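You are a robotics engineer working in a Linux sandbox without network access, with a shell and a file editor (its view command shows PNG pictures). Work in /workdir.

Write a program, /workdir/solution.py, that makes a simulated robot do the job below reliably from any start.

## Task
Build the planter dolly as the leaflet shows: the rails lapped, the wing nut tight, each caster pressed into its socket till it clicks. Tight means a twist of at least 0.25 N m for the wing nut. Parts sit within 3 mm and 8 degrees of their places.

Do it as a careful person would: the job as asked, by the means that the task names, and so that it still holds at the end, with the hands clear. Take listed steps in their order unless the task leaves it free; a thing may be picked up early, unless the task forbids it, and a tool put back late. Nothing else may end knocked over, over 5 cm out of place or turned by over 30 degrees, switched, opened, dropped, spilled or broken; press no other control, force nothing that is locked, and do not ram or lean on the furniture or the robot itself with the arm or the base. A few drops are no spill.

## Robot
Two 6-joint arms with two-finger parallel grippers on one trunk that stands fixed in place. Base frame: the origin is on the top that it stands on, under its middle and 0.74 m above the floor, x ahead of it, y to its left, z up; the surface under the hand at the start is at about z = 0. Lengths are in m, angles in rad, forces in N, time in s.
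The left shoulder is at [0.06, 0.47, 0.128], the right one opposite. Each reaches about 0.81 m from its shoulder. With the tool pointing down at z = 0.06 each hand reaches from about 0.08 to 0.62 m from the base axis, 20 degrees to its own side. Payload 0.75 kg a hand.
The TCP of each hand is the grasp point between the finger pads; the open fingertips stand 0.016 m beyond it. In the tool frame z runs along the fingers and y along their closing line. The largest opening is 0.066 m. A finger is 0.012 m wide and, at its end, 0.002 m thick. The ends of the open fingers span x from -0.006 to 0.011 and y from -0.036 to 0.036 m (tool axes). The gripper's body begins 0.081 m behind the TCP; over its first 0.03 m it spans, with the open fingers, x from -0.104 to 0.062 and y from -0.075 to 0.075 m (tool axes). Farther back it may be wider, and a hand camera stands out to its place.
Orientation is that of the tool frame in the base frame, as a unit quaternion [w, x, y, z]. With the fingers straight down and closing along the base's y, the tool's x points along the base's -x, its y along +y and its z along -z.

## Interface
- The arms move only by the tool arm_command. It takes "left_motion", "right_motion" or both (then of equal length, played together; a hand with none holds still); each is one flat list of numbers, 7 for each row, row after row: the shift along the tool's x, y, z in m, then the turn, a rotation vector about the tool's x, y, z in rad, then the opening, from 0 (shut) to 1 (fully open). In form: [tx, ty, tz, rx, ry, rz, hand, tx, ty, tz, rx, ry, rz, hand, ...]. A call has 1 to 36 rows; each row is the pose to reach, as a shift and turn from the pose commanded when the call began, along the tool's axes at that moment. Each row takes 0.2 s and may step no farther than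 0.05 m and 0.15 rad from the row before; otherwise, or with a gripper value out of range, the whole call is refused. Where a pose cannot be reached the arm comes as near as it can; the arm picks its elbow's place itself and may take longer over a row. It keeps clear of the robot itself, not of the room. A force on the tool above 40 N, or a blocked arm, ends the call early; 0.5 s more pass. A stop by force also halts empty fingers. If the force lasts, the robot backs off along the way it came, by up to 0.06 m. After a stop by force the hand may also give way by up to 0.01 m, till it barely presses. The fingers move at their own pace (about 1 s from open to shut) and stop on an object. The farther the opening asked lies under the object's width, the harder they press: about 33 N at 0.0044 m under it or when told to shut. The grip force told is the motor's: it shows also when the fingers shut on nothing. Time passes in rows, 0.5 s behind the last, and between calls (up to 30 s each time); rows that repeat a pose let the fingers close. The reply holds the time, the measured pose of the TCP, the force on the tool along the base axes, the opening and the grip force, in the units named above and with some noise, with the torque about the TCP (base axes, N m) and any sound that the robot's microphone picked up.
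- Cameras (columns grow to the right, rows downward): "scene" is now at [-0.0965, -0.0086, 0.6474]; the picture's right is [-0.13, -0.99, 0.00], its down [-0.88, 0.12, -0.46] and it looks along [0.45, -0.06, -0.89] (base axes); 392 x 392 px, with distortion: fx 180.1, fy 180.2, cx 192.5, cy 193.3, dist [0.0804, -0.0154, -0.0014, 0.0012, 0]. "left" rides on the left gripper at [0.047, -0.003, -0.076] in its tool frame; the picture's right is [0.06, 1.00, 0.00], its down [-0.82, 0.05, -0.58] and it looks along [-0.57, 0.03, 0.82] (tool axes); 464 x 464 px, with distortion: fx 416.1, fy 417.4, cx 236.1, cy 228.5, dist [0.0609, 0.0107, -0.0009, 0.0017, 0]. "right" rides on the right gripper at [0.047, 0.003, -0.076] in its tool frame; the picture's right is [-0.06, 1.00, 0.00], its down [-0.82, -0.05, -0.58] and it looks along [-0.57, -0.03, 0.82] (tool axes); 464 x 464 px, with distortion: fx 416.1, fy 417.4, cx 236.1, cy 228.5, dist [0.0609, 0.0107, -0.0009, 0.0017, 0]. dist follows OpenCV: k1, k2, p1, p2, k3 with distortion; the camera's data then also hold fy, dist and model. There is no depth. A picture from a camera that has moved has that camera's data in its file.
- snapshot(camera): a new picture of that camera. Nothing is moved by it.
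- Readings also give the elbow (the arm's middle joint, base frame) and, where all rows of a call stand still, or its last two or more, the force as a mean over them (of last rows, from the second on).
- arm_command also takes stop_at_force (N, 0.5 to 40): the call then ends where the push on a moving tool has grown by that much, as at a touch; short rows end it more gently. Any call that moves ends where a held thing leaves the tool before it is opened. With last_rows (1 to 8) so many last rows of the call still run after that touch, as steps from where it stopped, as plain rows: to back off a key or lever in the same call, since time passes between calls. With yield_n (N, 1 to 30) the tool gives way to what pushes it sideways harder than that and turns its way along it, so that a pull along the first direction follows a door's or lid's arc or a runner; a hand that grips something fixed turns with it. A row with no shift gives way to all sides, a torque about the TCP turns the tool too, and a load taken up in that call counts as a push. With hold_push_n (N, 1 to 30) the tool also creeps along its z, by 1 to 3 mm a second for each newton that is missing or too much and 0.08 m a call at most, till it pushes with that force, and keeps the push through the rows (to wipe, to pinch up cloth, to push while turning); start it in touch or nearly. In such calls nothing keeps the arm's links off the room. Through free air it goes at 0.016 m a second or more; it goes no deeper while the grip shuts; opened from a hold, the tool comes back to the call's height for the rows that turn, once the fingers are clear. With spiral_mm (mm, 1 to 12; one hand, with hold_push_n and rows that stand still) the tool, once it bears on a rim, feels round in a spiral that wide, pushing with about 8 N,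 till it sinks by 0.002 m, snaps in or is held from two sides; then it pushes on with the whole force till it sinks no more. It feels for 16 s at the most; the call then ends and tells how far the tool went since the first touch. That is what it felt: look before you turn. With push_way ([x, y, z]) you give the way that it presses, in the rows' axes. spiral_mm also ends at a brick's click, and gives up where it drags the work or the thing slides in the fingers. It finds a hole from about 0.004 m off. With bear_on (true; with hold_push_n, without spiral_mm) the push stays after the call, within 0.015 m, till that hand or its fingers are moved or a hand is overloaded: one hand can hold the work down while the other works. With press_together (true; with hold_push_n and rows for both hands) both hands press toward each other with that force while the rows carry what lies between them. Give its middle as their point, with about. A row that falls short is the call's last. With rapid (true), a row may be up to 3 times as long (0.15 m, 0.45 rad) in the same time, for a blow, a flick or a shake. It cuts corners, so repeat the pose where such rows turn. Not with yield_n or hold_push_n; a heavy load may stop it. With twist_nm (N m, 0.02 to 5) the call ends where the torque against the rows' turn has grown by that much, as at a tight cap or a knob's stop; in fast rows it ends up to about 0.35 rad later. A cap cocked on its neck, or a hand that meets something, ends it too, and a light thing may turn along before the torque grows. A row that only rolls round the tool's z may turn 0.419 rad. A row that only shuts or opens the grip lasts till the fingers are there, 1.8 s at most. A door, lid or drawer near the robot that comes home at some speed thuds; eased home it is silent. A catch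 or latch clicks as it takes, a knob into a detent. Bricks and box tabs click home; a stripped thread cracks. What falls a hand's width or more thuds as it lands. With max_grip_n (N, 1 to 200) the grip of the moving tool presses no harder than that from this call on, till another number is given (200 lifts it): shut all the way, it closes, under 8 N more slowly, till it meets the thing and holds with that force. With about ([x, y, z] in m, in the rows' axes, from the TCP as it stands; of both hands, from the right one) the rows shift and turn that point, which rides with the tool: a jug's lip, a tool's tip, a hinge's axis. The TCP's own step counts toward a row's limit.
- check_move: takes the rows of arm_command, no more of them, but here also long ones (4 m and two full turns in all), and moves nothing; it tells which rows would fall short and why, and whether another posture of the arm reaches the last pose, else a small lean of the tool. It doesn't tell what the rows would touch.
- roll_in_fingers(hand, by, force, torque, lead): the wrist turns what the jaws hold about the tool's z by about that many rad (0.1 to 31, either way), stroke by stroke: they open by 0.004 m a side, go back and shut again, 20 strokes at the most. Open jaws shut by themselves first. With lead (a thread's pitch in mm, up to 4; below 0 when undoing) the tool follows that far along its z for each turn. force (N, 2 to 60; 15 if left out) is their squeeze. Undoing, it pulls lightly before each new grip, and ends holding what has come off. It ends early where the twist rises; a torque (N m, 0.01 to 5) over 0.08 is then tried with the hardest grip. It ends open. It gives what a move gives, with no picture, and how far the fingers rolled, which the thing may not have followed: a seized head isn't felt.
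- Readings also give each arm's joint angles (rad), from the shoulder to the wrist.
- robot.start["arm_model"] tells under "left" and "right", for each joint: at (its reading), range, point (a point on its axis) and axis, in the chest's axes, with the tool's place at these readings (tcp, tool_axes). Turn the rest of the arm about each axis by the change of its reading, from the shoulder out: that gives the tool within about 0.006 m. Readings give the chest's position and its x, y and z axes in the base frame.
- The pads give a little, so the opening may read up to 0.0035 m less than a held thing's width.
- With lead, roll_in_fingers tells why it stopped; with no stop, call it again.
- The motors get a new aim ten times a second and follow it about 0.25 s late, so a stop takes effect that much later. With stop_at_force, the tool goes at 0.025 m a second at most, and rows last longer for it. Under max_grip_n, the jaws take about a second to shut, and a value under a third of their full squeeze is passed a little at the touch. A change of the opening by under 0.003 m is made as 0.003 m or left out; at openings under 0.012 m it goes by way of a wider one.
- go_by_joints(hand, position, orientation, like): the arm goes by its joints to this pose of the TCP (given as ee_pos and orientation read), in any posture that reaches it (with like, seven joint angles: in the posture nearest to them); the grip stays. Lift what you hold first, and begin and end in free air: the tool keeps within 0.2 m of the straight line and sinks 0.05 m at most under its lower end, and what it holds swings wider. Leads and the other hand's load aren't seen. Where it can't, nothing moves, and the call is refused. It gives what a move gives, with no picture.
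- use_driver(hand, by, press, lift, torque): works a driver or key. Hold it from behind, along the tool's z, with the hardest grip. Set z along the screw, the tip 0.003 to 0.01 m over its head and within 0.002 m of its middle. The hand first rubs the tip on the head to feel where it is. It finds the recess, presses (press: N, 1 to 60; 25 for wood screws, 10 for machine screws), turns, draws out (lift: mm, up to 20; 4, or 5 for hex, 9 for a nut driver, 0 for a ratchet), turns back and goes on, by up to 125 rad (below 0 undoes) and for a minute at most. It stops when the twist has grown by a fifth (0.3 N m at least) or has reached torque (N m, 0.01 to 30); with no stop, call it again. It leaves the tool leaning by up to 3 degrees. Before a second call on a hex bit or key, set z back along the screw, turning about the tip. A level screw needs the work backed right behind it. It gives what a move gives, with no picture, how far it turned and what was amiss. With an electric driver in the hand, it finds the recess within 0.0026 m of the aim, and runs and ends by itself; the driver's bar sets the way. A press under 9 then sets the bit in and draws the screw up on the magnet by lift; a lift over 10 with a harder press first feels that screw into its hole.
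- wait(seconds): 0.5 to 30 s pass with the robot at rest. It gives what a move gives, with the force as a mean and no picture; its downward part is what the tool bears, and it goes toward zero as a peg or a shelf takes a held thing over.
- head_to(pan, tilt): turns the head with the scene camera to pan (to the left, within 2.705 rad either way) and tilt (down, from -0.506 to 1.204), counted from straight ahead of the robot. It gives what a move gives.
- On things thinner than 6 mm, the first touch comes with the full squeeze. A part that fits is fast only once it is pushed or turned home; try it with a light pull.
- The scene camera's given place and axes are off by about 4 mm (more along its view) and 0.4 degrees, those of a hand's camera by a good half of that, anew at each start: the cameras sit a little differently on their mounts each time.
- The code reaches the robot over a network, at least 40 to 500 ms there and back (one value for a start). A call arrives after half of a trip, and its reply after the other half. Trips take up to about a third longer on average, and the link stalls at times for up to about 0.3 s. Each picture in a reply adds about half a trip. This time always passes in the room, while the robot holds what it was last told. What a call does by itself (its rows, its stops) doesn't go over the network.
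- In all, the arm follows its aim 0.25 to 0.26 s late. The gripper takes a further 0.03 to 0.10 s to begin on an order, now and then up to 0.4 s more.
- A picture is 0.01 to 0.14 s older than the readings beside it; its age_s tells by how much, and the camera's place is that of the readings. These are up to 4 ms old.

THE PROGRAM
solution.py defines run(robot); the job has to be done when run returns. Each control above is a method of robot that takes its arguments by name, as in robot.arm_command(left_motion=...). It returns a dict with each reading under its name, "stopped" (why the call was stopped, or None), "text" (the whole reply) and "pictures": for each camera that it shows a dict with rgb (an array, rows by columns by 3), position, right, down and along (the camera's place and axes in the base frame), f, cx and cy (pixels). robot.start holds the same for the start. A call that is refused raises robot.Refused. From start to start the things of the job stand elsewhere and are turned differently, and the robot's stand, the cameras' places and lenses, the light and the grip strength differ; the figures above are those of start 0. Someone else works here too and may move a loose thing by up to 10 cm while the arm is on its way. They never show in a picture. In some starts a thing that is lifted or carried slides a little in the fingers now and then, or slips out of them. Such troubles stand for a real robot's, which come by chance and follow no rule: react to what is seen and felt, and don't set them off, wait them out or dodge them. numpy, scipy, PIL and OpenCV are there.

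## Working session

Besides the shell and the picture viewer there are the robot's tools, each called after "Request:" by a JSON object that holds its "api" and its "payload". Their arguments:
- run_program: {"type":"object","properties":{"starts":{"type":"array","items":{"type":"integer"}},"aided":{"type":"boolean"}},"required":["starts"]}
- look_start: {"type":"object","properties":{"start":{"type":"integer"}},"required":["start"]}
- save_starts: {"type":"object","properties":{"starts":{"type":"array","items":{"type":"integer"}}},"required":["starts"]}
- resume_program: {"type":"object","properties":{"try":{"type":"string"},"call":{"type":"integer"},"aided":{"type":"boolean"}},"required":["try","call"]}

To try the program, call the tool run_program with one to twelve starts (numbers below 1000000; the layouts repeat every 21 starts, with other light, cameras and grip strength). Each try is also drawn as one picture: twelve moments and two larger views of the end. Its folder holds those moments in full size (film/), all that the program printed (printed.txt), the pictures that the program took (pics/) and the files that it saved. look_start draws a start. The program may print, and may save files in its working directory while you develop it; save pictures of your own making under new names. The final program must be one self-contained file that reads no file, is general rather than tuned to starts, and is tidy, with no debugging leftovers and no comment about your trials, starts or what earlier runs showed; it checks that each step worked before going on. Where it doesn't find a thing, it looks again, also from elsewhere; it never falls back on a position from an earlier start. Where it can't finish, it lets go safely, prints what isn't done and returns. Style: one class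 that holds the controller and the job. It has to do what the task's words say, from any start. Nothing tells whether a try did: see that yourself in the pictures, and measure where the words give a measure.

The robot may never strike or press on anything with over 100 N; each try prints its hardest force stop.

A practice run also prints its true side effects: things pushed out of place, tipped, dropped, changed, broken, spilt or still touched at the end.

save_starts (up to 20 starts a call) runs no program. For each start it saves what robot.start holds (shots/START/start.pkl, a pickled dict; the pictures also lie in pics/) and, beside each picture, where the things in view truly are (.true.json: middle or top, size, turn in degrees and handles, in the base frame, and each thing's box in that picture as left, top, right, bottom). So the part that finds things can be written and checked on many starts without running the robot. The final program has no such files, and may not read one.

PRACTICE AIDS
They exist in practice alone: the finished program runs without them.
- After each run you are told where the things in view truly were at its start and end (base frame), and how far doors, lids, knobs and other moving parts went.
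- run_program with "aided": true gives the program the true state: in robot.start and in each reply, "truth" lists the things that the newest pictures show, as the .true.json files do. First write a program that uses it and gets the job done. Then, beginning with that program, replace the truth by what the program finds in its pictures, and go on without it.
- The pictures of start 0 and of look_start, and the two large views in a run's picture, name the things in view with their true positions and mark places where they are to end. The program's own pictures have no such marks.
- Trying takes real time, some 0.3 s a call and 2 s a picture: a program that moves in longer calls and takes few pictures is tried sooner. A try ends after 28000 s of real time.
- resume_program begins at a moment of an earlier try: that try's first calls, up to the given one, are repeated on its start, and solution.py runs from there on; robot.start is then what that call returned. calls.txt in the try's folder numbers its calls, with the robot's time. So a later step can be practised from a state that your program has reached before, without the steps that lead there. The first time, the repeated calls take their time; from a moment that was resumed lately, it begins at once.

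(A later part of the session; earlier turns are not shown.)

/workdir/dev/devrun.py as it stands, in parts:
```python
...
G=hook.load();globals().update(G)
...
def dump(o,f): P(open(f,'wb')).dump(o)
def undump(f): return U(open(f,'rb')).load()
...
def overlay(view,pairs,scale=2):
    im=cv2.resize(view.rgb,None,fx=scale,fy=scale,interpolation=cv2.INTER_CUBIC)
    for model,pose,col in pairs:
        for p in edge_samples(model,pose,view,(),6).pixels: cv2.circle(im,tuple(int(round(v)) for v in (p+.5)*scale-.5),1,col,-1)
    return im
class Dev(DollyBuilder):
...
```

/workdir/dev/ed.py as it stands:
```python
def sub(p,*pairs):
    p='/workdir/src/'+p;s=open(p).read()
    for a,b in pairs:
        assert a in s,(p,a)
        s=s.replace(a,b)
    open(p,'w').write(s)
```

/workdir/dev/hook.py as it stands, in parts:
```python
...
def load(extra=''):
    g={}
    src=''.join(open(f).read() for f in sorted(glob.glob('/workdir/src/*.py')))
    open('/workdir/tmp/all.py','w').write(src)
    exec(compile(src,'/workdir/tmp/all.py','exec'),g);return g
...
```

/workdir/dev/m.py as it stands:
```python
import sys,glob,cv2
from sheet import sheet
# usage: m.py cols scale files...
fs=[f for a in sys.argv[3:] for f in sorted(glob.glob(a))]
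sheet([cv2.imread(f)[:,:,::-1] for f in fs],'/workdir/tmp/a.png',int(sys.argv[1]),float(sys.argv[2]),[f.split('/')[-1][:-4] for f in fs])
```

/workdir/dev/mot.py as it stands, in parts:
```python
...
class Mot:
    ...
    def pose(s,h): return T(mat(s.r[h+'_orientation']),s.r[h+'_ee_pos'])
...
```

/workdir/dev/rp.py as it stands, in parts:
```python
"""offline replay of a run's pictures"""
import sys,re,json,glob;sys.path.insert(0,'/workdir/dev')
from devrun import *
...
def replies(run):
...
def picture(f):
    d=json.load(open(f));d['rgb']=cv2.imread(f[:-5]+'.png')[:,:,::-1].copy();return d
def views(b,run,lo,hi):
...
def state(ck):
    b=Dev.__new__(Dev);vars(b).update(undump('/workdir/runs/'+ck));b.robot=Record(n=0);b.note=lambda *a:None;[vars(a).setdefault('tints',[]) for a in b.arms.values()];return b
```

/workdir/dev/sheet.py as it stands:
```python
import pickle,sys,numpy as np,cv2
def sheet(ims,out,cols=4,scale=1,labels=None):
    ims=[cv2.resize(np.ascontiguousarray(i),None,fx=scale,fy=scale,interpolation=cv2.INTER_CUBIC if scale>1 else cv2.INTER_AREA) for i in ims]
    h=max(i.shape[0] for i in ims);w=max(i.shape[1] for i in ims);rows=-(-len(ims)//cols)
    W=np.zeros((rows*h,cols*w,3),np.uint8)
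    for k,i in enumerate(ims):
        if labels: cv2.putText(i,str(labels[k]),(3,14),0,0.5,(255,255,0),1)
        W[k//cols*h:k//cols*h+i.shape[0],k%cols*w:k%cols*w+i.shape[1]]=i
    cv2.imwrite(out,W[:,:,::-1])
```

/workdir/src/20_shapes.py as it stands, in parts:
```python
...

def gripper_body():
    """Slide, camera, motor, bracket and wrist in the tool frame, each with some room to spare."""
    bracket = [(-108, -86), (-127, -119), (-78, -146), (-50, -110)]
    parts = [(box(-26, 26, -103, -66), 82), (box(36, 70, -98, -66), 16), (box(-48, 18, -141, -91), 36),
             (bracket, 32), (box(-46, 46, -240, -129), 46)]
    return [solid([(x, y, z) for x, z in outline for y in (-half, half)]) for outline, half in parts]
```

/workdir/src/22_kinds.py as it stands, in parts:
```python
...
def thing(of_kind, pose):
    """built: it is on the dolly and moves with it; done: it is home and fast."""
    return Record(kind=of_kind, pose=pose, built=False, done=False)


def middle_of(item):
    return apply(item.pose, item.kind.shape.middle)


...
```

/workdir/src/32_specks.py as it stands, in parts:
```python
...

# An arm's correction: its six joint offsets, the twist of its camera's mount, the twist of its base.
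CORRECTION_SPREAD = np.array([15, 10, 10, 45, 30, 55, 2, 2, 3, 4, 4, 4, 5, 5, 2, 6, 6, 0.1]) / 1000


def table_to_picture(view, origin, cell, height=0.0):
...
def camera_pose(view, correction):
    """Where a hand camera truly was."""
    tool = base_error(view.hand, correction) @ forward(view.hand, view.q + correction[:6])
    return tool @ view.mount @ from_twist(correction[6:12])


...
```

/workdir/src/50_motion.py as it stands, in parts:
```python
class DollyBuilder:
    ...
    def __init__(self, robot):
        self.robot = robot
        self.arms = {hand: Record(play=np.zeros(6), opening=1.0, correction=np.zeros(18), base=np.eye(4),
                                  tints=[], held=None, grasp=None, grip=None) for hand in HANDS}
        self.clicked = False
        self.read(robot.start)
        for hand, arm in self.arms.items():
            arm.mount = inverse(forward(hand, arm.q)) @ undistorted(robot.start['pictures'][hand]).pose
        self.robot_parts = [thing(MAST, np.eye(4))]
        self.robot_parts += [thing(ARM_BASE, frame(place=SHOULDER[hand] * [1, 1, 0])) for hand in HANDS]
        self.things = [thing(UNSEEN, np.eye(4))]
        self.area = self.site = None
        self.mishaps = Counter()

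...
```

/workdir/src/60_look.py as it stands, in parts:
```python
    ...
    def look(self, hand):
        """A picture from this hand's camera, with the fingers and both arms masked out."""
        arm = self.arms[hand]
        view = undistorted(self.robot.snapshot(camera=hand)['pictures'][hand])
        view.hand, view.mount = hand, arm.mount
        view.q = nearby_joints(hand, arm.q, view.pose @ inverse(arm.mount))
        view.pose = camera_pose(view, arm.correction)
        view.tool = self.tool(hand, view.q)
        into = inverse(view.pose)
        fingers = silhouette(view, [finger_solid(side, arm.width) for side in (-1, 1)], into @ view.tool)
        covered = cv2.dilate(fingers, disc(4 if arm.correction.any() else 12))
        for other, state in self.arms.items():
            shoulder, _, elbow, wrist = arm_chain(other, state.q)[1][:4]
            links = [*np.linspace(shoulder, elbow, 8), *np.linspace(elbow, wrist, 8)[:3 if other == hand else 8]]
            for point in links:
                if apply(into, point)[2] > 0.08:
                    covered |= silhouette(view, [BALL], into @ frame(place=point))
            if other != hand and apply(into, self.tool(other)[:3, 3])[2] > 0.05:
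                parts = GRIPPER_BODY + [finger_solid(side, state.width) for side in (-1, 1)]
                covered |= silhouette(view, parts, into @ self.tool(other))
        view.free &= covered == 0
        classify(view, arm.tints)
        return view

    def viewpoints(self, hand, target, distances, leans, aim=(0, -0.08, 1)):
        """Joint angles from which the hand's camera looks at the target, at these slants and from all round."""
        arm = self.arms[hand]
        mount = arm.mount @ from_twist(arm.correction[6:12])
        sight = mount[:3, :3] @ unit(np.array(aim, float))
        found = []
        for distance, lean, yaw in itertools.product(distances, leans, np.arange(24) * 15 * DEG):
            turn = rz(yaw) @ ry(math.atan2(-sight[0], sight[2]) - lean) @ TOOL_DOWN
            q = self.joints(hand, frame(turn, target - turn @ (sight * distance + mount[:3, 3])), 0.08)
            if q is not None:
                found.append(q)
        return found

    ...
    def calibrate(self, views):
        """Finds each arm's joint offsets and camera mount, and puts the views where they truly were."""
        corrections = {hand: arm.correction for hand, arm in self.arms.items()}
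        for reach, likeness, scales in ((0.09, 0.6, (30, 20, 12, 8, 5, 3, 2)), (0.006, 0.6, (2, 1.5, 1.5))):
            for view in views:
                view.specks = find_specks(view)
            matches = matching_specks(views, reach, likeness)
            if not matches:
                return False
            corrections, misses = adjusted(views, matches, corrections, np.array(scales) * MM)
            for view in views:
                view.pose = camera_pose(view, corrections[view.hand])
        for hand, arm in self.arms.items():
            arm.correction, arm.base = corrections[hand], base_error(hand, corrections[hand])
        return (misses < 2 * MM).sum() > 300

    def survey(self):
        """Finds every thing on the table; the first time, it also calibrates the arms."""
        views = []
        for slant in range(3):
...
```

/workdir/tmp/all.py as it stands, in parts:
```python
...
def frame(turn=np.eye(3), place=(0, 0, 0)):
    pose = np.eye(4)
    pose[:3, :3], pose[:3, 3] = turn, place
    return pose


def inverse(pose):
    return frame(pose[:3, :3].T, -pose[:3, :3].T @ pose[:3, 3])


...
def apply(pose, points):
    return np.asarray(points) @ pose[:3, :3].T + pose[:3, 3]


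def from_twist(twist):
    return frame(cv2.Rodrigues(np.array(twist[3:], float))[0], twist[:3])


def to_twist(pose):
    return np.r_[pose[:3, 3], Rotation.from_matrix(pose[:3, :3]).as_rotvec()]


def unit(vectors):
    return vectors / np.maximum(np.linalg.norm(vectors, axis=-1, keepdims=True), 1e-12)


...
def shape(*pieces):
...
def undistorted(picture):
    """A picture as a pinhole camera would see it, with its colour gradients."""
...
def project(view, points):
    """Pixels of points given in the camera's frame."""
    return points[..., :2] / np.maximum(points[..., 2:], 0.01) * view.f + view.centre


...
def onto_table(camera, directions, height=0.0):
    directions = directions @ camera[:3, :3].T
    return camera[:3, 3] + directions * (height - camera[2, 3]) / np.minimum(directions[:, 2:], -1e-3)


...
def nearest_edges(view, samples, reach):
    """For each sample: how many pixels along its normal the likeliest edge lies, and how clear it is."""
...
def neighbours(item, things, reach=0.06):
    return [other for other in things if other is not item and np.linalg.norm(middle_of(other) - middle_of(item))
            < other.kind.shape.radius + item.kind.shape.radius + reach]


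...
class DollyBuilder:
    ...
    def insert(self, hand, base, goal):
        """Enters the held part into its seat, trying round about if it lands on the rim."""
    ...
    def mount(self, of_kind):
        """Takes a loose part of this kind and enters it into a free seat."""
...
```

View /workdir/tmp/a.png

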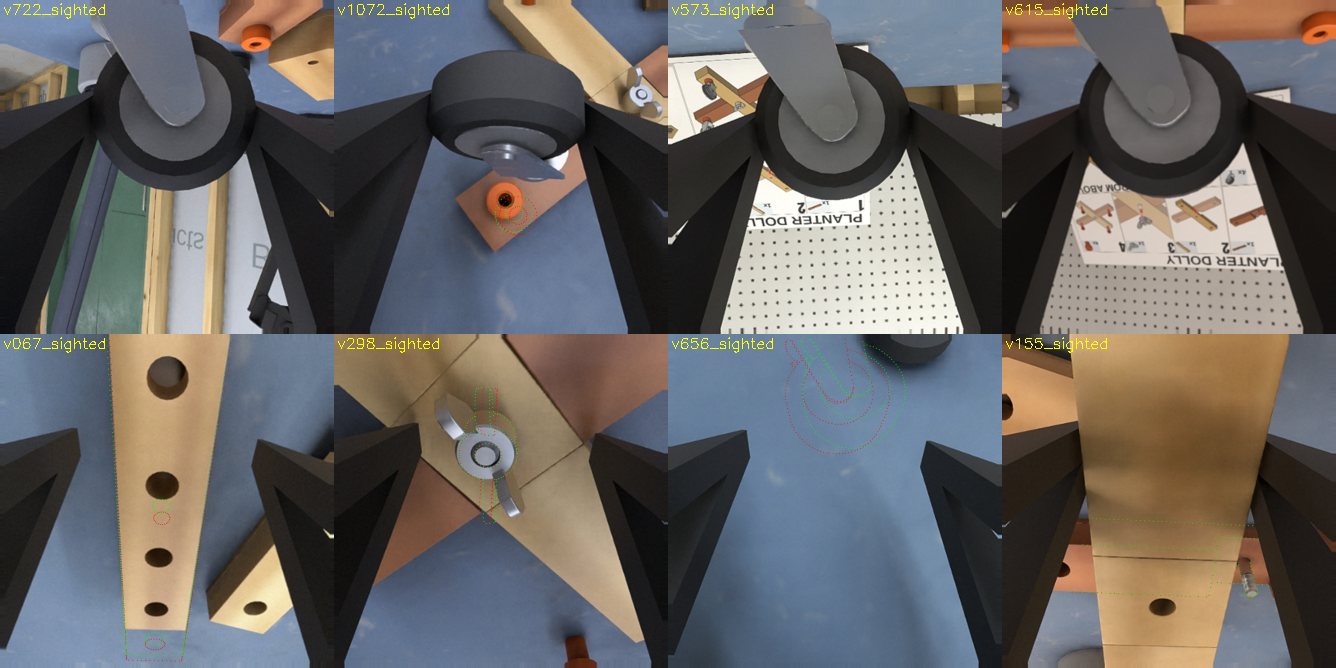

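```bash
cd /workdir; cat > dev/d2.py <<'EOF'
from rp import *
for run in sys.argv[1:]:
    out={}
    for f in sorted(glob.glob(f'/workdir/runs/{run}/v*_sighted.pkl'),key=lambda f:int(f.split('/v')[-1].split('_')[0])):
        v,k,before,found,others,w=undump(f)
        r=undistorted(dict(rgb=v.rgb,f=v.f,cx=v.centre[0],cy=v.centre[1],position=v.pose[:3,3],right=v.pose[:3,0],down=v.pose[:3,1],along=v.pose[:3,2]));v.gx,v.gy=r.gx,r.gy
        it=thing(k,found);oth=[o for o in neighbours(it,others,.15) if not(k is FRAME and o.kind in RAILS)]
        c=onto_table(v.pose,np.array([[0,0,1.]]),.026)[0] if k.colour==WOOD else middle_of(it)
        a=fit(k.shape,found,[v],frame(place=c),(.004,.004,.005,.003,.003,.04),oth,(5,4,3,3,2,2))
        if a.score>.3: out.setdefault((v.hand,k.name),[]).append(round((apply(a.pose@inverse(found),c)-c)[2]*1000,1))
    print(run)
    for key in sorted(out): print('  ',key,np.array(out[key])[:16])
EOF
cd dev; python3 d2.py 035_start2 035_start3 035_start4 035_start5 035_start7; grep -h "press 8" ../runs/035_start{2,4,5}/detail.txt | cut -c1-40 | sed -n '1~2p' | tr '\n' ' '
```

```text
035_start2
   ('left', 'bolt rail') [ 1.  -0.6 -0.7 -0.7  1.4  0.   1.8  1.7  0.5  1.9  0.8  0.8  0.4]
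   ('left', 'caster') [ 0.1 -0.5  0.2  0.5 -0.3  1.5  0.3]
   ('left', 'cross rail') [-0.3  0.8  0.3  0.3  0.4  0.4]
   ('left', 'socket') [-0.  -0.  -0.1 -0.2  0.2  0.1 -0.1  1.5  0.7  1.   0.8  1.   1.2]
   ('left', 'wing nut') [ 0.5 -0.6  5.7  2.2  2.2  2.8  3.2  2.6  2.4  0.6  2.8  3.4  3.7  2.8  1.4]
   ('right', 'bolt rail') [0.2]
035_start3
   ('left', 'bolt rail') [0.4]
   ('left', 'cross rail') [0.2]
   ('right', 'bolt rail') [1.4]
   ('right', 'caster') [0.9]
035_start4
   ('left', 'bolt rail') [-0.3  0.5  0.1]
   ('left', 'cross rail') [-1.5 -0.1]
   ('left', 'socket') [-2.9 -2.  -0.4 -2.6]
   ('right', 'bolt rail') [0.2 0.2 0.3 0.7]
   ('right', 'caster') [-1.5 -1.8  0.7  1.1 -1.8  1.4 -1.8  0.1 -0.7]
   ('right', 'cross rail') [0.4 0.1]
   ('right', 'socket') [-0.3 -0.8  0.1  2.2  2.   1.8  2.7  2.7]
   ('right', 'wing nut') [-0.5  2.8  0.3  2.2  2.4  2.5  2.3  0.2  0.6  2.2  2.1  2.4  2.2 -1. ]
035_start5
   ('left', 'bolt rail') [-0.1 -0.4  1. ]
   ('left', 'caster') [-0.2 -1.1 -0.1]
   ('left', 'cross rail') [ 0.2 -0.  -0.3 -0.3]
   ('left', 'socket') [-0.8 -1.6 -0.7 -0.8 -0.1  0.3 -0.  -0.3]
   ('left', 'wing nut') [ 0.3 -0.5]
   ('right', 'bolt rail') [ 0.  -0.3 -1.1]
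   ('right', 'caster') [-1.4 -0.3 -0.5]
   ('right', 'cross rail') [-0.6]
   ('right', 'socket') [-1.7 -1.6 -0.6  0.3  0. ]
   ('right', 'wing nut') [ 1.3  1.7  1.7  1.9  1.8  1.7 -0.5  1.7  1.7  0.9  1.7  1.9]
035_start7
   ('left', 'bolt rail') [ 0.1 -0.3 -0.3 -0.4 -0.4]
   ('left', 'cross rail') [-0.2]
   ('right', 'bolt rail') [0.]
   ('right', 'caster') [-0.6]
   ('right', 'wing nut') [-0.5]
#98 press 8 [-0.04 -0.34  1.3 ] [ 3.  -4 #349 press 8 [ 0.73 -1.1   1.34] [ 4.5 - #531 press 8 [-0.13 -0.14  1.31] [ 2.8   #567 press 8 [-0.49  0.41  0.99] [-6.5   #646 press 8 [0.93 0.93 1.66] [ 7.2  9.2 #205 press 8 [-1.66 -2.51  1.25] [ 1.1   #402 press 8 [-0.85 -0.33  0.93] [-2.9 - #445 press 8 [-0.28  0.48  1.02] [ 0.4 - #502 press 8 [0.31 0.71 1.52] [-0.6  5.7 #563 press 8 [-0.12 -0.64  1.14] [ 0.7   #136 press 8 [ 0.81  1.07 -0.11] [ 4.8   #365 press 8 [0.25 0.9  1.29] [ 0.9 -6.3 #426 press 8 [-2.18  3.16  6.46] [ 1.7 - #484 press 8 [0.81 0.38 0.02] [-0.6 -1.  #543 press 8 [-0.62 -0.57  0.  ] [ 1.6   
```

```bash
cd /workdir; cat > dev/d3.py <<'EOF'
from rp import *
ims=[]
for run in ['035_start3','035_start5']:
    ck=sorted(glob.glob(f'/workdir/runs/{run}/ck*.pkl'),key=lambda f:int(f.split('ck')[-1][:-4]))[0].split('runs/')[1]
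    b=state(ck);V=views(b,run,1,48)
    for h in HANDS:
        W=[v for v in V if v.hand==h];v=W[0];im=np.median([w.rgb for w in W],0).astype(np.uint8);im=np.uint8(255*(im/255.)**.6)
        print(run,h,(b.arms[h].correction[6:12]*1000).round(1),b.arms[h].width)
        T=inverse(v.pose)@v.tool
        for side in (-1,1):
            pts=np.array([[x,side*(33+y),z] for x,y,z in [(10,0,16),(10,2,16),(-.5,0,16),(-.5,2,16)]])*MM
            p=project(v,apply(T,pts));c=p.mean(0).astype(int)+[0,25];S=5;o=c-45
            crop=cv2.resize(np.pad(im,((50,50),(50,50),(0,0)))[o[1]+50:o[1]+140,o[0]+50:o[0]+140],None,fx=S,fy=S,interpolation=cv2.INTER_CUBIC)
            for q in p: cv2.circle(crop,tuple(np.rint((q-o+.5)*S-.5).astype(int).tolist()),2,(255,0,0),-1)
            ims.append(crop)
sheet(ims,'/workdir/tmp/a.png',4,0.8)
EOF
cd dev; python3 d3.py
```

```text
035_start3 left [ 1.4  0.3 -4.2 -1.3 -0.3 -0.8] 0.066
035_start3 right [-3.1  3.7 -9.9 -2.5  5.5  4.5] 0.066
035_start5 left [ 1.  -0.5 -1.8 -2.8 -0.9 -0.9] 0.066
035_start5 right [-0.7  0.6  1.8  1.8 -2.6 -1.7] 0.066
```

View /workdir/tmp/a.png

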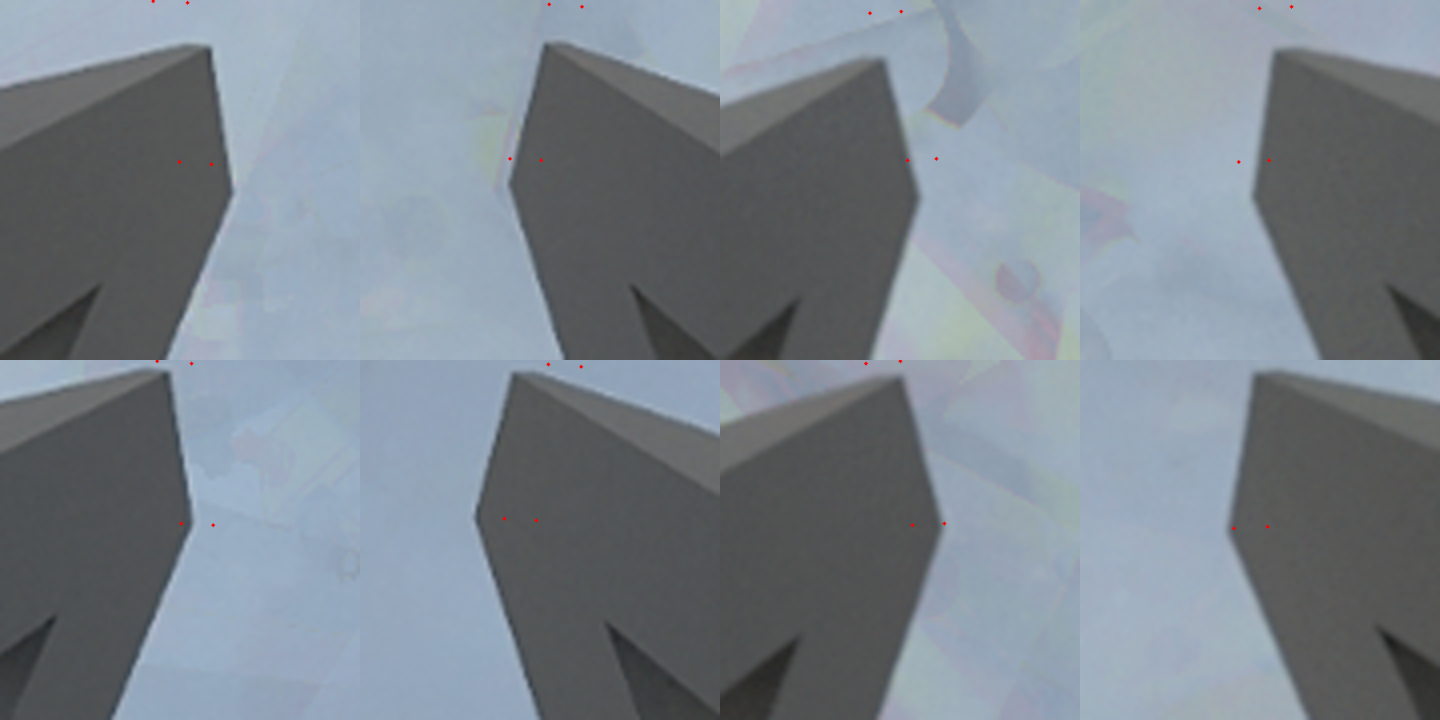

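```bash
cd /workdir; cat > dev/d4.py <<'EOF'
from rp import *
from scipy.optimize import least_squares
import pickle
def regrad(v):
    r=undistorted(dict(rgb=v.rgb,f=v.f,cx=v.centre[0],cy=v.centre[1],position=v.pose[:3,3],right=v.pose[:3,0],down=v.pose[:3,1],along=v.pose[:3,2]));v.gx,v.gy=r.gx,r.gy;return v
D=[]
for run in ['033_start1']+['035_start%d'%s for s in range(2,8)]:
    ck=sorted(glob.glob(f'/workdir/runs/{run}/ck*.pkl'),key=lambda f:int(f.split('ck')[-1][:-4]))[0].split('runs/')[1]
    b=state(ck);V=views(b,run,1,48);R=replies(run)
    for h in HANDS:
        L=[(v,.066) for v in V if v.hand==h][:3]
        for f in sorted(glob.glob(f'/workdir/runs/{run}/v*_sighted.pkl')):
            v,k,_,_,_,w=undump(f);n=int(f.split('/v')[-1].split('_')[0])
            if v.hand==h and k is SOCKET and R[max(x for x in R if x<n)][h+'_grip_force']<2 and len(L)<6: L.append((regrad(v),w))
        D.append((run,h,b.arms[h].mount,b.arms[h].correction[6:12],[(Record(gx=v.gx,gy=v.gy,f=v.f,centre=v.centre,rgb=v.rgb),w) for v,w in L]))
pickle.dump(D,open('/workdir/tmp/fing.pkl','wb'))
EOF
cat > dev/d5.py <<'EOF'
from rp import *
from scipy.optimize import least_squares
D=pickle.load(open('/workdir/tmp/fing.pkl','rb'))
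def segs(g):
    xa,xb,y0,z,xc,yc,yd,xd,t=g
    return [((xa,y0,z),(xb,y0,z)),((xb,y0,z),(xc,y0+yc,-4)),((xa,y0+t,z),(xd,y0+yd,0))]
S=np.linspace(.15,.85,8)[:,None]
def pts(g,w): return np.array([(np.array(a)*(1-S)+np.array(b)*S+[0,w*500,0])*[1,s,1] for s in(-1,1) for a,b in segs(g)])*MM
def proj(g,t,d,v,w): return project(v,apply(inverse(d[2]@from_twist(d[3]+np.r_[t*MM,0,0,0])),pts(g,w)))
g0=np.array([8.5,-1,0,16,-10,1.3,9,16.5,2.]);x=np.r_[g0,np.zeros(3*len(D))]
for reach in (14,10,7,5,3,2,2):
    obs=[]
    for i,d in enumerate(D):
        for v,w in d[4]:
            p=proj(x[:9],x[9+3*i:12+3*i],d,v,w);t=unit(p[:,-1]-p[:,0]);n=np.repeat(np.c_[-t[:,1],t[:,0]],8,0);p=p.reshape(-1,2)
            o,c=nearest_edges(v,Record(pixels=p,normals=n),reach);obs.append((i,v,w,p+n*o[:,None],n,c))
    def res(x):
        r=[((proj(x[:9],x[9+3*i:12+3*i],D[i],v,w).reshape(-1,2)-p)*n).sum(1)*c for i,v,w,p,n,c in obs]
        return np.r_[np.concatenate(r),x[9:]*.3,(x[:9]-g0)*[0,0,0,0,0,2,0,2,0]]
    s=least_squares(res,x,loss='cauchy',f_scale=reach*.25,max_nfev=6);x=s.x
    print(reach,x[:9],np.median(np.abs(s.fun)).round(2))
for i,d in enumerate(D): print(d[0],d[1],len(d[4]),'speck',(d[3][:3]*1000).round(1),'extra',x[9+3*i:12+3*i].round(1),'total',(d[3][:3]*1000+x[9+3*i:12+3*i]).round(1))
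ims=[]
for i in (0,5):
  v,w=D[i][4][-1];im=cv2.resize(v.rgb,None,fx=3,fy=3,interpolation=cv2.INTER_CUBIC)
  for q in proj(x[:9],x[9+3*i:12+3*i],D[i],v,w).reshape(-1,2): cv2.circle(im,tuple(np.rint((q+.5)*3-.5).astype(int).tolist()),2,(255,0,0),-1)
  ims.append(im[300:800])
sheet(ims,'/workdir/tmp/a.png',1,0.7)
EOF
cd dev; python3 d4.py; time python3 d5.py
```

```text
14 [ 7.98 -1.18 -0.01 16.63 -9.62  2.52  9.31 13.16  2.06] 0.33
10 [ 8.67 -1.2  -0.04 16.44 -9.13  2.31  9.21 11.88  2.21] 0.18
7 [ 8.96 -0.85 -0.08 16.21 -8.06  2.01  9.07 12.32  2.26] 0.14
5 [ 8.72 -1.1  -0.08 16.26 -8.34  2.02  9.2  12.03  2.18] 0.13
3 [ 8.52 -1.28 -0.08 16.36 -8.58  2.04  9.28 11.86  2.23] 0.13
2 [ 8.47 -1.32 -0.08 16.43 -8.67  2.06  9.32 11.84  2.3 ] 0.12
2 [ 8.46 -1.31 -0.08 16.43 -8.68  2.06  9.32 11.84  2.31] 0.13
033_start1 left 6 speck [1.1 0.8 3.7] extra [0.6 0.3 0.9] total [1.7 1.2 4.7]
033_start1 right 5 speck [-0.8  0.3  1.5] extra [-0.3 -1.   0.3] total [-1.1 -0.6  1.8]
035_start2 left 6 speck [-0.2  1.1  3.9] extra [ 0.7  0.  -0.1] total [0.5 1.1 3.9]
035_start2 right 3 speck [ 2.  -0.9 -3.9] extra [-0.1  0.  -0.4] total [ 2.  -0.8 -4.2]
035_start3 left 3 speck [ 1.4  0.3 -4.2] extra [-0.7 -1.1 -1.2] total [ 0.8 -0.8 -5.5]
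035_start3 right 3 speck [-3.1  3.7 -9.9] extra [ 0.2 -2.6  4.4] total [-2.8  1.1 -5.4]
035_start4 left 6 speck [ 1.  -1.2  0.4] extra [ 1.1  0.9 -0.3] total [ 2.1 -0.3  0.1]
035_start4 right 5 speck [ 1.4 -0.8 -0.3] extra [-0.7 -0.2 -0.5] total [ 0.7 -1.  -0.8]
035_start5 left 6 speck [ 1.  -0.5 -1.8] extra [1.6 0.6 0.1] total [ 2.5  0.1 -1.7]
035_start5 right 5 speck [-0.7  0.6  1.8] extra [0.2 0.1 0.8] total [-0.5  0.7  2.5]
035_start6 left 4 speck [ 1.1 -1.5  0.6] extra [0.3 0.3 1. ] total [ 1.4 -1.2  1.6]
035_start6 right 6 speck [ 2.3 -1.3  7.4] extra [-0.5  0.4 -0.2] total [ 1.9 -0.8  7.3]
035_start7 left 3 speck [0.6 2.  4.2] extra [ 1.7 -0.2 -1.8] total [2.3 1.8 2.4]
035_start7 right 3 speck [-0.9  1.   4.9] extra [ 0.1  0.1 -0.4] total [-0.8  1.1  4.5]
real	0m10.188s
user	0m12.995s
sys	0m0.216s
```

View /workdir/tmp/a.png

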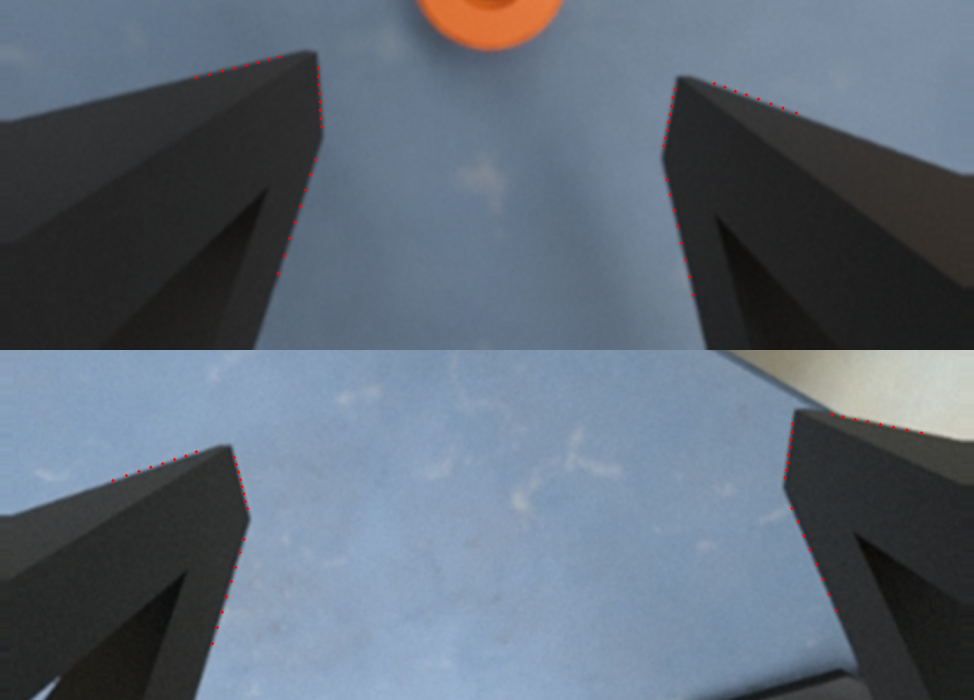

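```bash
cd /workdir; cat > dev/d6.py <<'EOF'
from rp import *
ims=[]
for f in sys.argv[1:]:
    v,k,before,found,others,w=undump('/workdir/runs/'+f+'_held.pkl');S=4 if k is not CASTER else 2
    im=overlay(Record(**{**vars(v),'rgb':np.uint8(255*(v.rgb/255.)**.7)}),[(k.shape,found,(0,255,0))],S)
    c=(project(v,apply(inverse(v.pose)@found,k.shape.middle))*S).astype(int);im=np.pad(im,((350,350),(350,350),(0,0)))
    ims.append(im[c[1]:c[1]+700,c[0]+50:c[0]+650]);g=inverse(v.tool)@found;print(f,(g[:3,3]*1000).round(1),g[:3,2])
sheet(ims,'/workdir/tmp/a.png',4,0.6,labels=sys.argv[1:])
EOF
cd dev; grep "held" ../runs/035_start2/detail.txt | awk -F'[# ]' '$2>560' | cut -c1-100 | head -16;  python3 d6.py 035_start2/v361 035_start2/v395 035_start2/v141 035_start2/v163
```

```text
#579 held socket score 0.61/0.43 seen 102 [[-0.4 -0.7 -0.1] mm [-0.2 -0.4 -0.1] deg]
#592 held socket score 0.61/0.44 seen 102 [[ 0. -0. -0.] mm [-0. -0.  0.] deg]
#604 held socket score 0.61/0.43 seen 102 [[ 0. -0.  0.] mm [-0.  -0.1  0. ] deg]
#617 held socket score 0.61/0.43 seen 100 [[ 0.  0. -0.] mm [-0. -0.  0.] deg]
#660 held caster score 0.44/0.41 seen 346 [[-0.6 -0.7 -0. ] mm [-0.1  0.9  0.1] deg]
#722 held caster score 0.50/0.45 seen 331 [[ 1.  -0.7  0.4] mm [ 0.8 -1.  -0.6] deg]
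#724 held caster score 0.53/0.51 seen 330 [[ 0. -0. -0.] mm [-0.2 -0.4  0.7] deg]
#789 held caster score 0.41/0.22 seen 223 [[ 0.4 -0.8 -0.3] mm [-0.6 -1.9 -0.1] deg]
#803 held caster score 0.41/0.27 seen 225 [[ 0.   0.1 -0. ] mm [-0.7 -0.2 -0.6] deg]
#849 held caster score 0.50/0.45 seen 327 [[ 1.1 -0.7 -0.4] mm [0.4 2.  0.5] deg]
#864 held caster score 0.50/0.46 seen 317 [[ 1.9 -0.7  1.2] mm [ 2.3 -1.9 -2.9] deg]
#866 held caster score 0.54/0.51 seen 318 [[ 0.1  0.  -0.2] mm [ 0.4 -0.5 -0.6] deg]
#931 held caster score 0.39/0.22 seen 213 [[-0.2 -0.2 -0.7] mm [-0.4 -0.2  0.3] deg]
#946 held caster score 0.39/0.22 seen 213 [[-0.  -0.1  0.1] mm [0.1 0.1 0.1] deg]
#957 held caster score 0.36/0.18 seen 213 [[ 0. -0. -0.] mm [0.2 0.3 0.1] deg]
#972 held caster score 0.36/0.18 seen 214 [[ 0.   0.  -0.1] mm [-0.2 -0.8 -0.1] deg]
035_start2/v361 [ 7.5 -0.7 39.8] [-0.09  0.   -1.  ]
035_start2/v395 [ 7.5 -0.5 39.4] [-0.09 -0.01 -1.  ]
035_start2/v141 [ 3.  -0.8 19.8] [-0.02  0.01 -1.  ]
035_start2/v163 [ 3.2 -0.8 21.8] [-0.06  0.01 -1.  ]
```

View /workdir/tmp/a.png

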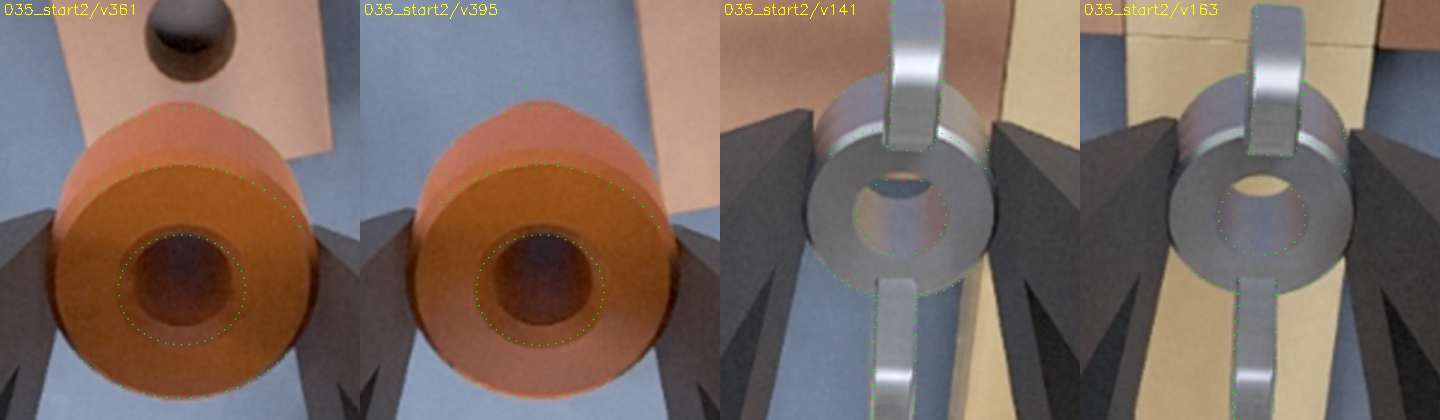

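```bash
cd /workdir; cat > tmp/e.py <<'EOF'
import sys; sys.path.insert(0,'/workdir/dev')
from ed import sub
sub('20_shapes.py',
('''def gripper_body():''','''def fingertip_outline():
    """The edges of the fully open fingertips that the hand's camera sees against the table."""
    lines = [((7, 32.9, 16.4), (0.2, 32.9, 16.4)), ((-2.4, 33.2, 13.3), (-7.6, 34.7, -0.9)),
             ((9, 36.3, 13.9), (11.3, 41.2, 2.5))]
    start, end = np.concatenate([np.array(lines) * [1, side, 1] * MM for side in (-1, 1)]).transpose(1, 0, 2)
    facing_camera = np.tile(-UP, (len(start), 1))
    return Record(start=start, end=end, left=facing_camera, right=facing_camera, crease=1, solids=[])


def gripper_body():'''))
sub('32_specks.py',
("""# An arm's correction: its six joint offsets, the twist of its camera's mount, the twist of its base.
CORRECTION_SPREAD = np.array([15, 10, 10, 45, 30, 55, 2, 2, 3, 4, 4, 4, 5, 5, 2, 6, 6, 0.1]) / 1000

""","""# An arm's correction: its six joint offsets, the twist of its camera about the TCP, the twist of its base.
CORRECTION_SPREAD = np.array([15, 10, 10, 45, 30, 55, 0.2, 0.2, 0.3, 4, 4, 4, 5, 5, 2, 6, 6, 0.1]) / 1000


def true_mount(views):
    \"\"\"Where the camera that took these views sits on its gripper, going by the open fingertips in them.\"\"\"
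    given = views[0].mount
    fingers = Record(f=views[0].f, centre=views[0].centre, pose=given, free=np.ones_like(views[0].free),
                     gx=np.median([view.gx for view in views], 0), gy=np.median([view.gy for view in views], 0))
    found = fit(fingertip_outline(), np.eye(4), [fingers], np.eye(4), (0.01,) * 3 + (1e-4,) * 3, (),
                (30, 24, 16, 10, 7, 5, 3, 2, 2))
    return inverse(found.pose) @ given if found.score > 0.3 else given

"""),
("return tool @ view.mount @ from_twist(correction[6:12])","return tool @ from_twist(correction[6:12]) @ view.mount"))
sub('50_motion.py',
("arm.mount = inverse(forward","arm.given_mount = arm.mount = inverse(forward"))
sub('60_look.py',
("view.pose @ inverse(arm.mount))","view.pose @ inverse(arm.given_mount))"),
("""        mount = arm.mount @ from_twist(arm.correction[6:12])
        sight = mount[:3, :3] @ unit(np.array(aim, float))
""","""        sight = arm.mount[:3, :3] @ unit(np.array([0, -0.08, 1]))
"""),
("distances, leans, aim=(0, -0.08, 1)):","distances, leans):"),
("(sight * distance + mount[:3, 3])","(sight * distance + arm.mount[:3, 3])"),
("""        corrections = {hand: arm.correction for hand, arm in self.arms.items()}
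""","""        for hand, arm in self.arms.items():
            own = [view for view in views if view.hand == hand]
            arm.mount = true_mount(own) if own else arm.mount
            for view in own:
                view.mount = arm.mount
        corrections = {hand: arm.correction for hand, arm in self.arms.items()}
"""))
EOF
python3 tmp/e.py
cat >> dev/rp.py <<'EOF'
def fresh(run):
    """calibrate anew from the run's first scan"""
    R=replies(run);st=dict(pictures={h:picture(f'/workdir/runs/{run}/pics/000_{h}.json') for h in HANDS})
    s=int(run.split('start')[1]);old=undump(sorted(glob.glob(f'/workdir/runs/{run}/ck*.pkl'),key=lambda f:int(f.split('ck')[-1][:-4]))[0])
    b=Dev.__new__(Dev);vars(b).update(old);b.note=lambda *a:None;b.clicked=False
    for a in b.arms.values(): a.given_mount=a.mount=getattr(a,'given_mount',a.mount);a.correction=np.zeros(18);a.base=np.eye(4);a.tints=[]
    V=views(b,run,1,50)[:22];ok=b.calibrate(V);return b,V,old
EOF
cat > dev/d7.py <<'EOF'
from rp import *
ad=G['adjusted']
def adjusted(*a):
    r=ad(*a);global M;M=r[1];return r
G['adjusted']=adjusted
for run in ['035_start%d'%s for s in range(2,8)]:
    b,V,old=fresh(run)
    print(run,'n',(M<.002).sum(),'med %.3f'%(np.median(M)*1000))
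    for h,a in b.arms.items(): print('  ',h,(to_twist(inverse(a.given_mount)@a.mount)[:3]*1000).round(1),(a.correction*1000).round(1))
    dump(b.arms,f'/workdir/runs/{run}/arms.pkl')
EOF
cd dev; python3 d7.py
```

```text
035_start2 n 1565 med 0.896
   left [0.3 1.6 3.7] [ 16.    4.4   5.8 -54.   -6.7   0.7   0.   -0.2   0.1   1.9  -2.6   0.    2.2   1.7   1.   -3.   -6.9   0. ]
   right [ 2.2 -1.1 -4.3] [  3.   -1.2   1.9 -11.  -12.7 -30.9  -0.    0.    0.   -1.5   2.3  -0.2  -2.2  -1.7   0.3  -2.6  -1.7   0. ]
035_start3 n 1483 med 1.368
   left [ 0.7 -0.7 -5.5] [ 12.7   2.9  -1.5 -61.4  12.1 -37.6  -0.3   0.2   0.1  -0.7  -3.6  -0.2   2.6   1.9   2.1  -4.4  -1.5   0. ]
   right [-2.2  1.6 -5.7] [  9.7 -11.2   3.  -45.3  13.2 -16.7  -0.1  -0.1  -0.5  -6.4  -4.7  -0.1  -2.6  -1.9  -0.3   1.6   9.8   0. ]
035_start4 n 1530 med 0.797
   left [2.1 0.2 0.1] [-18.1   4.4   1.2  48.4  -9.9 -48.3   0.2  -0.2   0.1   2.   -3.5  -0.3  -0.4  -1.2   0.2   0.8  -5.2  -0. ]
   right [ 1.  -1.3 -0.6] [ 14.7   2.8   0.8 -49.1   9.9 -13.6  -0.2   0.2   0.   -5.2   0.2  -0.1   0.4   1.2  -0.2  -5.7  -5.8   0. ]
035_start5 n 1720 med 0.814
   left [ 2.4  0.4 -1.7] [  6.7  -8.5  -3.8 -31.5   4.1  -3.8   0.   -0.4  -0.1   4.2  -1.5  -0.    1.9   1.1  -0.1  -2.5   9.9   0. ]
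   right [-0.7  0.5  2.5] [  9.2   3.4   5.8 -35.  -11.2   0.7   0.3  -0.1  -0.1   3.2   2.8   0.   -1.9  -1.1   0.3  -2.1  -7.6   0. ]
035_start6 n 1503 med 0.878
   left [ 1.7 -1.1  1.5] [ 14.    2.9   2.3 -39.    4.2  32.3   0.1  -0.1  -0.1  -2.6   0.6   0.2   3.2   1.    0.5  -1.9  -5.5   0. ]
   right [ 1.8 -0.4  7.2] [ 12.9  -1.4  -1.  -30.2 -28.8  -1.3   0.2   0.1   0.1  -0.4  -2.7  -0.   -3.2  -1.    0.6   0.7   2.1   0. ]
035_start7 n 1567 med 0.798
   left [2.3 2.  2.5] [-13.5   3.3   2.3  36.6   6.1  -5.8  -0.3  -0.3   0.1   3.9  -6.1  -0.   -0.9  -0.7  -0.4   3.1  -6.4  -0. ]
   right [-1.2  1.4  4.4] [  5.5  -1.6  -1.5 -24.6  26.3 -18.5  -0.1  -0.1   0.2   5.6  -2.9  -0.1   0.9   0.7   0.3  -2.5   1.5   0. ]
```

```bash
cd /workdir; cat > dev/d8.py <<'EOF'
from rp import *
L=[]
for run in ['035_start2','035_start4','035_start5','035_start6','033_start1']:
  for f in sorted(glob.glob(f'/workdir/runs/{run}/v*.pkl')):
    v,k,before,found,others,w=undump(f)
    if k.name!=sys.argv[1]: continue
    c=inverse(v.pose)@found;d=np.linalg.norm(c[:3,3]);ang=math.degrees(math.acos(-c[:3,2]@c[:3,3]/d))
    L.append((f,v,k,found,d,ang))
print(len(L),[(round(l[4]*1000),round(l[5])) for l in L if l[4]<.14][::2])
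ims=[];lab=[]
for want in map(float,sys.argv[2:]):
    f,v,k,found,d,ang=L.pop(min(range(len(L)),key=lambda i:abs(L[i][5]-want)+L[i][4]*300));S=5
    im=overlay(Record(**{**vars(v),'rgb':np.uint8(255*(v.rgb/255.)**.75)}),[(k.shape,found,(0,255,0))],S)
    c=(project(v,apply(inverse(v.pose)@found,k.shape.middle))*S).astype(int);im=np.pad(im,((450,450),(450,450),(0,0)))
    ims.append(im[c[1]:c[1]+900,c[0]+50:c[0]+850]);lab.append('%s %d'%(f[-22:-4],ang))
sheet(ims,'/workdir/tmp/a.png',3,0.58,labels=lab)
EOF
cd dev; python3 d8.py socket 10 25 35 45 60 80
```

```text
106 [(116, 19), (118, 23), (118, 23), (118, 23), (118, 20), (117, 20), (118, 11), (118, 11), (119, 22), (121, 14), (117, 36), (124, 21), (123, 30), (124, 23), (125, 18), (114, 20), (113, 18), (114, 17), (113, 21), (120, 20), (121, 12), (120, 12)]
```

View /workdir/tmp/a.png

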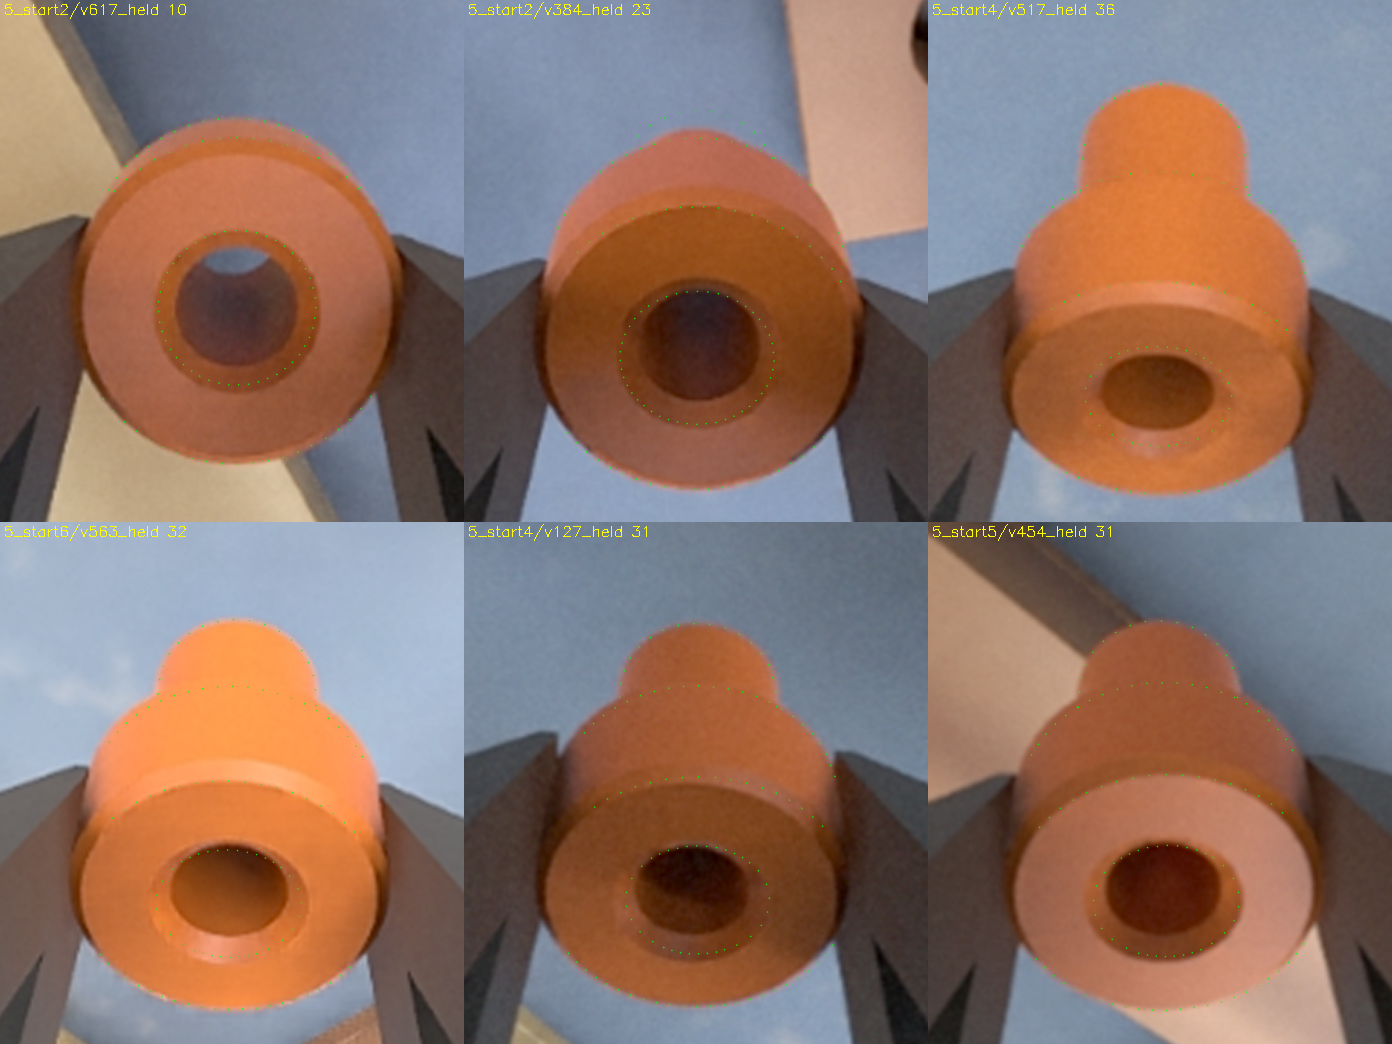

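```bash
cd /workdir; python3 dev/m.py 4 0.37 runs/035_start2/v{722,789,931}_held.jpg runs/035_start5/v{55?,7[01]?}_held.jpg runs/035_start4/v68?_held.jpg  runs/035_start4/v63?_held.jpg; grep -h "held caster" runs/035_start5/detail.txt | cut -c1-100
```

```text
#60 held caster score 0.44/0.37 seen 302 [[ 1.7 -1.5 -1. ] mm [-0.9 -0.5 -0.6] deg]
#553 held caster score 0.40/0.33 seen 229 [[-2.  -0.3  4.1] mm [-0.1 -2.2 -0.2] deg]
#598 held caster score 0.47/0.43 seen 367 [[-0.4 -1.6 -0.7] mm [ 0.5 -0.4 -0.2] deg]
#600 held caster score 0.52/0.48 seen 366 [[ 0.1 -0.  -0.1] mm [ 0.  -0.4  0.3] deg]
#715 held caster score 0.44/0.31 seen 207 [[-0.1 -1.2  0.2] mm [-0.6 -2.1 -0.1] deg]
#729 held caster score 0.44/0.31 seen 209 [[-0.  -0.2 -0.1] mm [-0.1 -0.3 -0.4] deg]
#744 held caster score 0.44/0.30 seen 210 [[ 0.  -0.1  0. ] mm [-0.  -0.1 -0.2] deg]
#758 held caster score 0.44/0.30 seen 210 [[ 0.  0. -0.] mm [-0.   0.  -0.1] deg]
#803 held caster score 0.39/0.37 seen 245 [[-1.4 -0.4  0.2] mm [-0.6 -1.7  0.4] deg]
#847 held caster score 0.39/0.37 seen 244 [[-0.4 -0.3  0.9] mm [-0.7 -1.7  0. ] deg]
```

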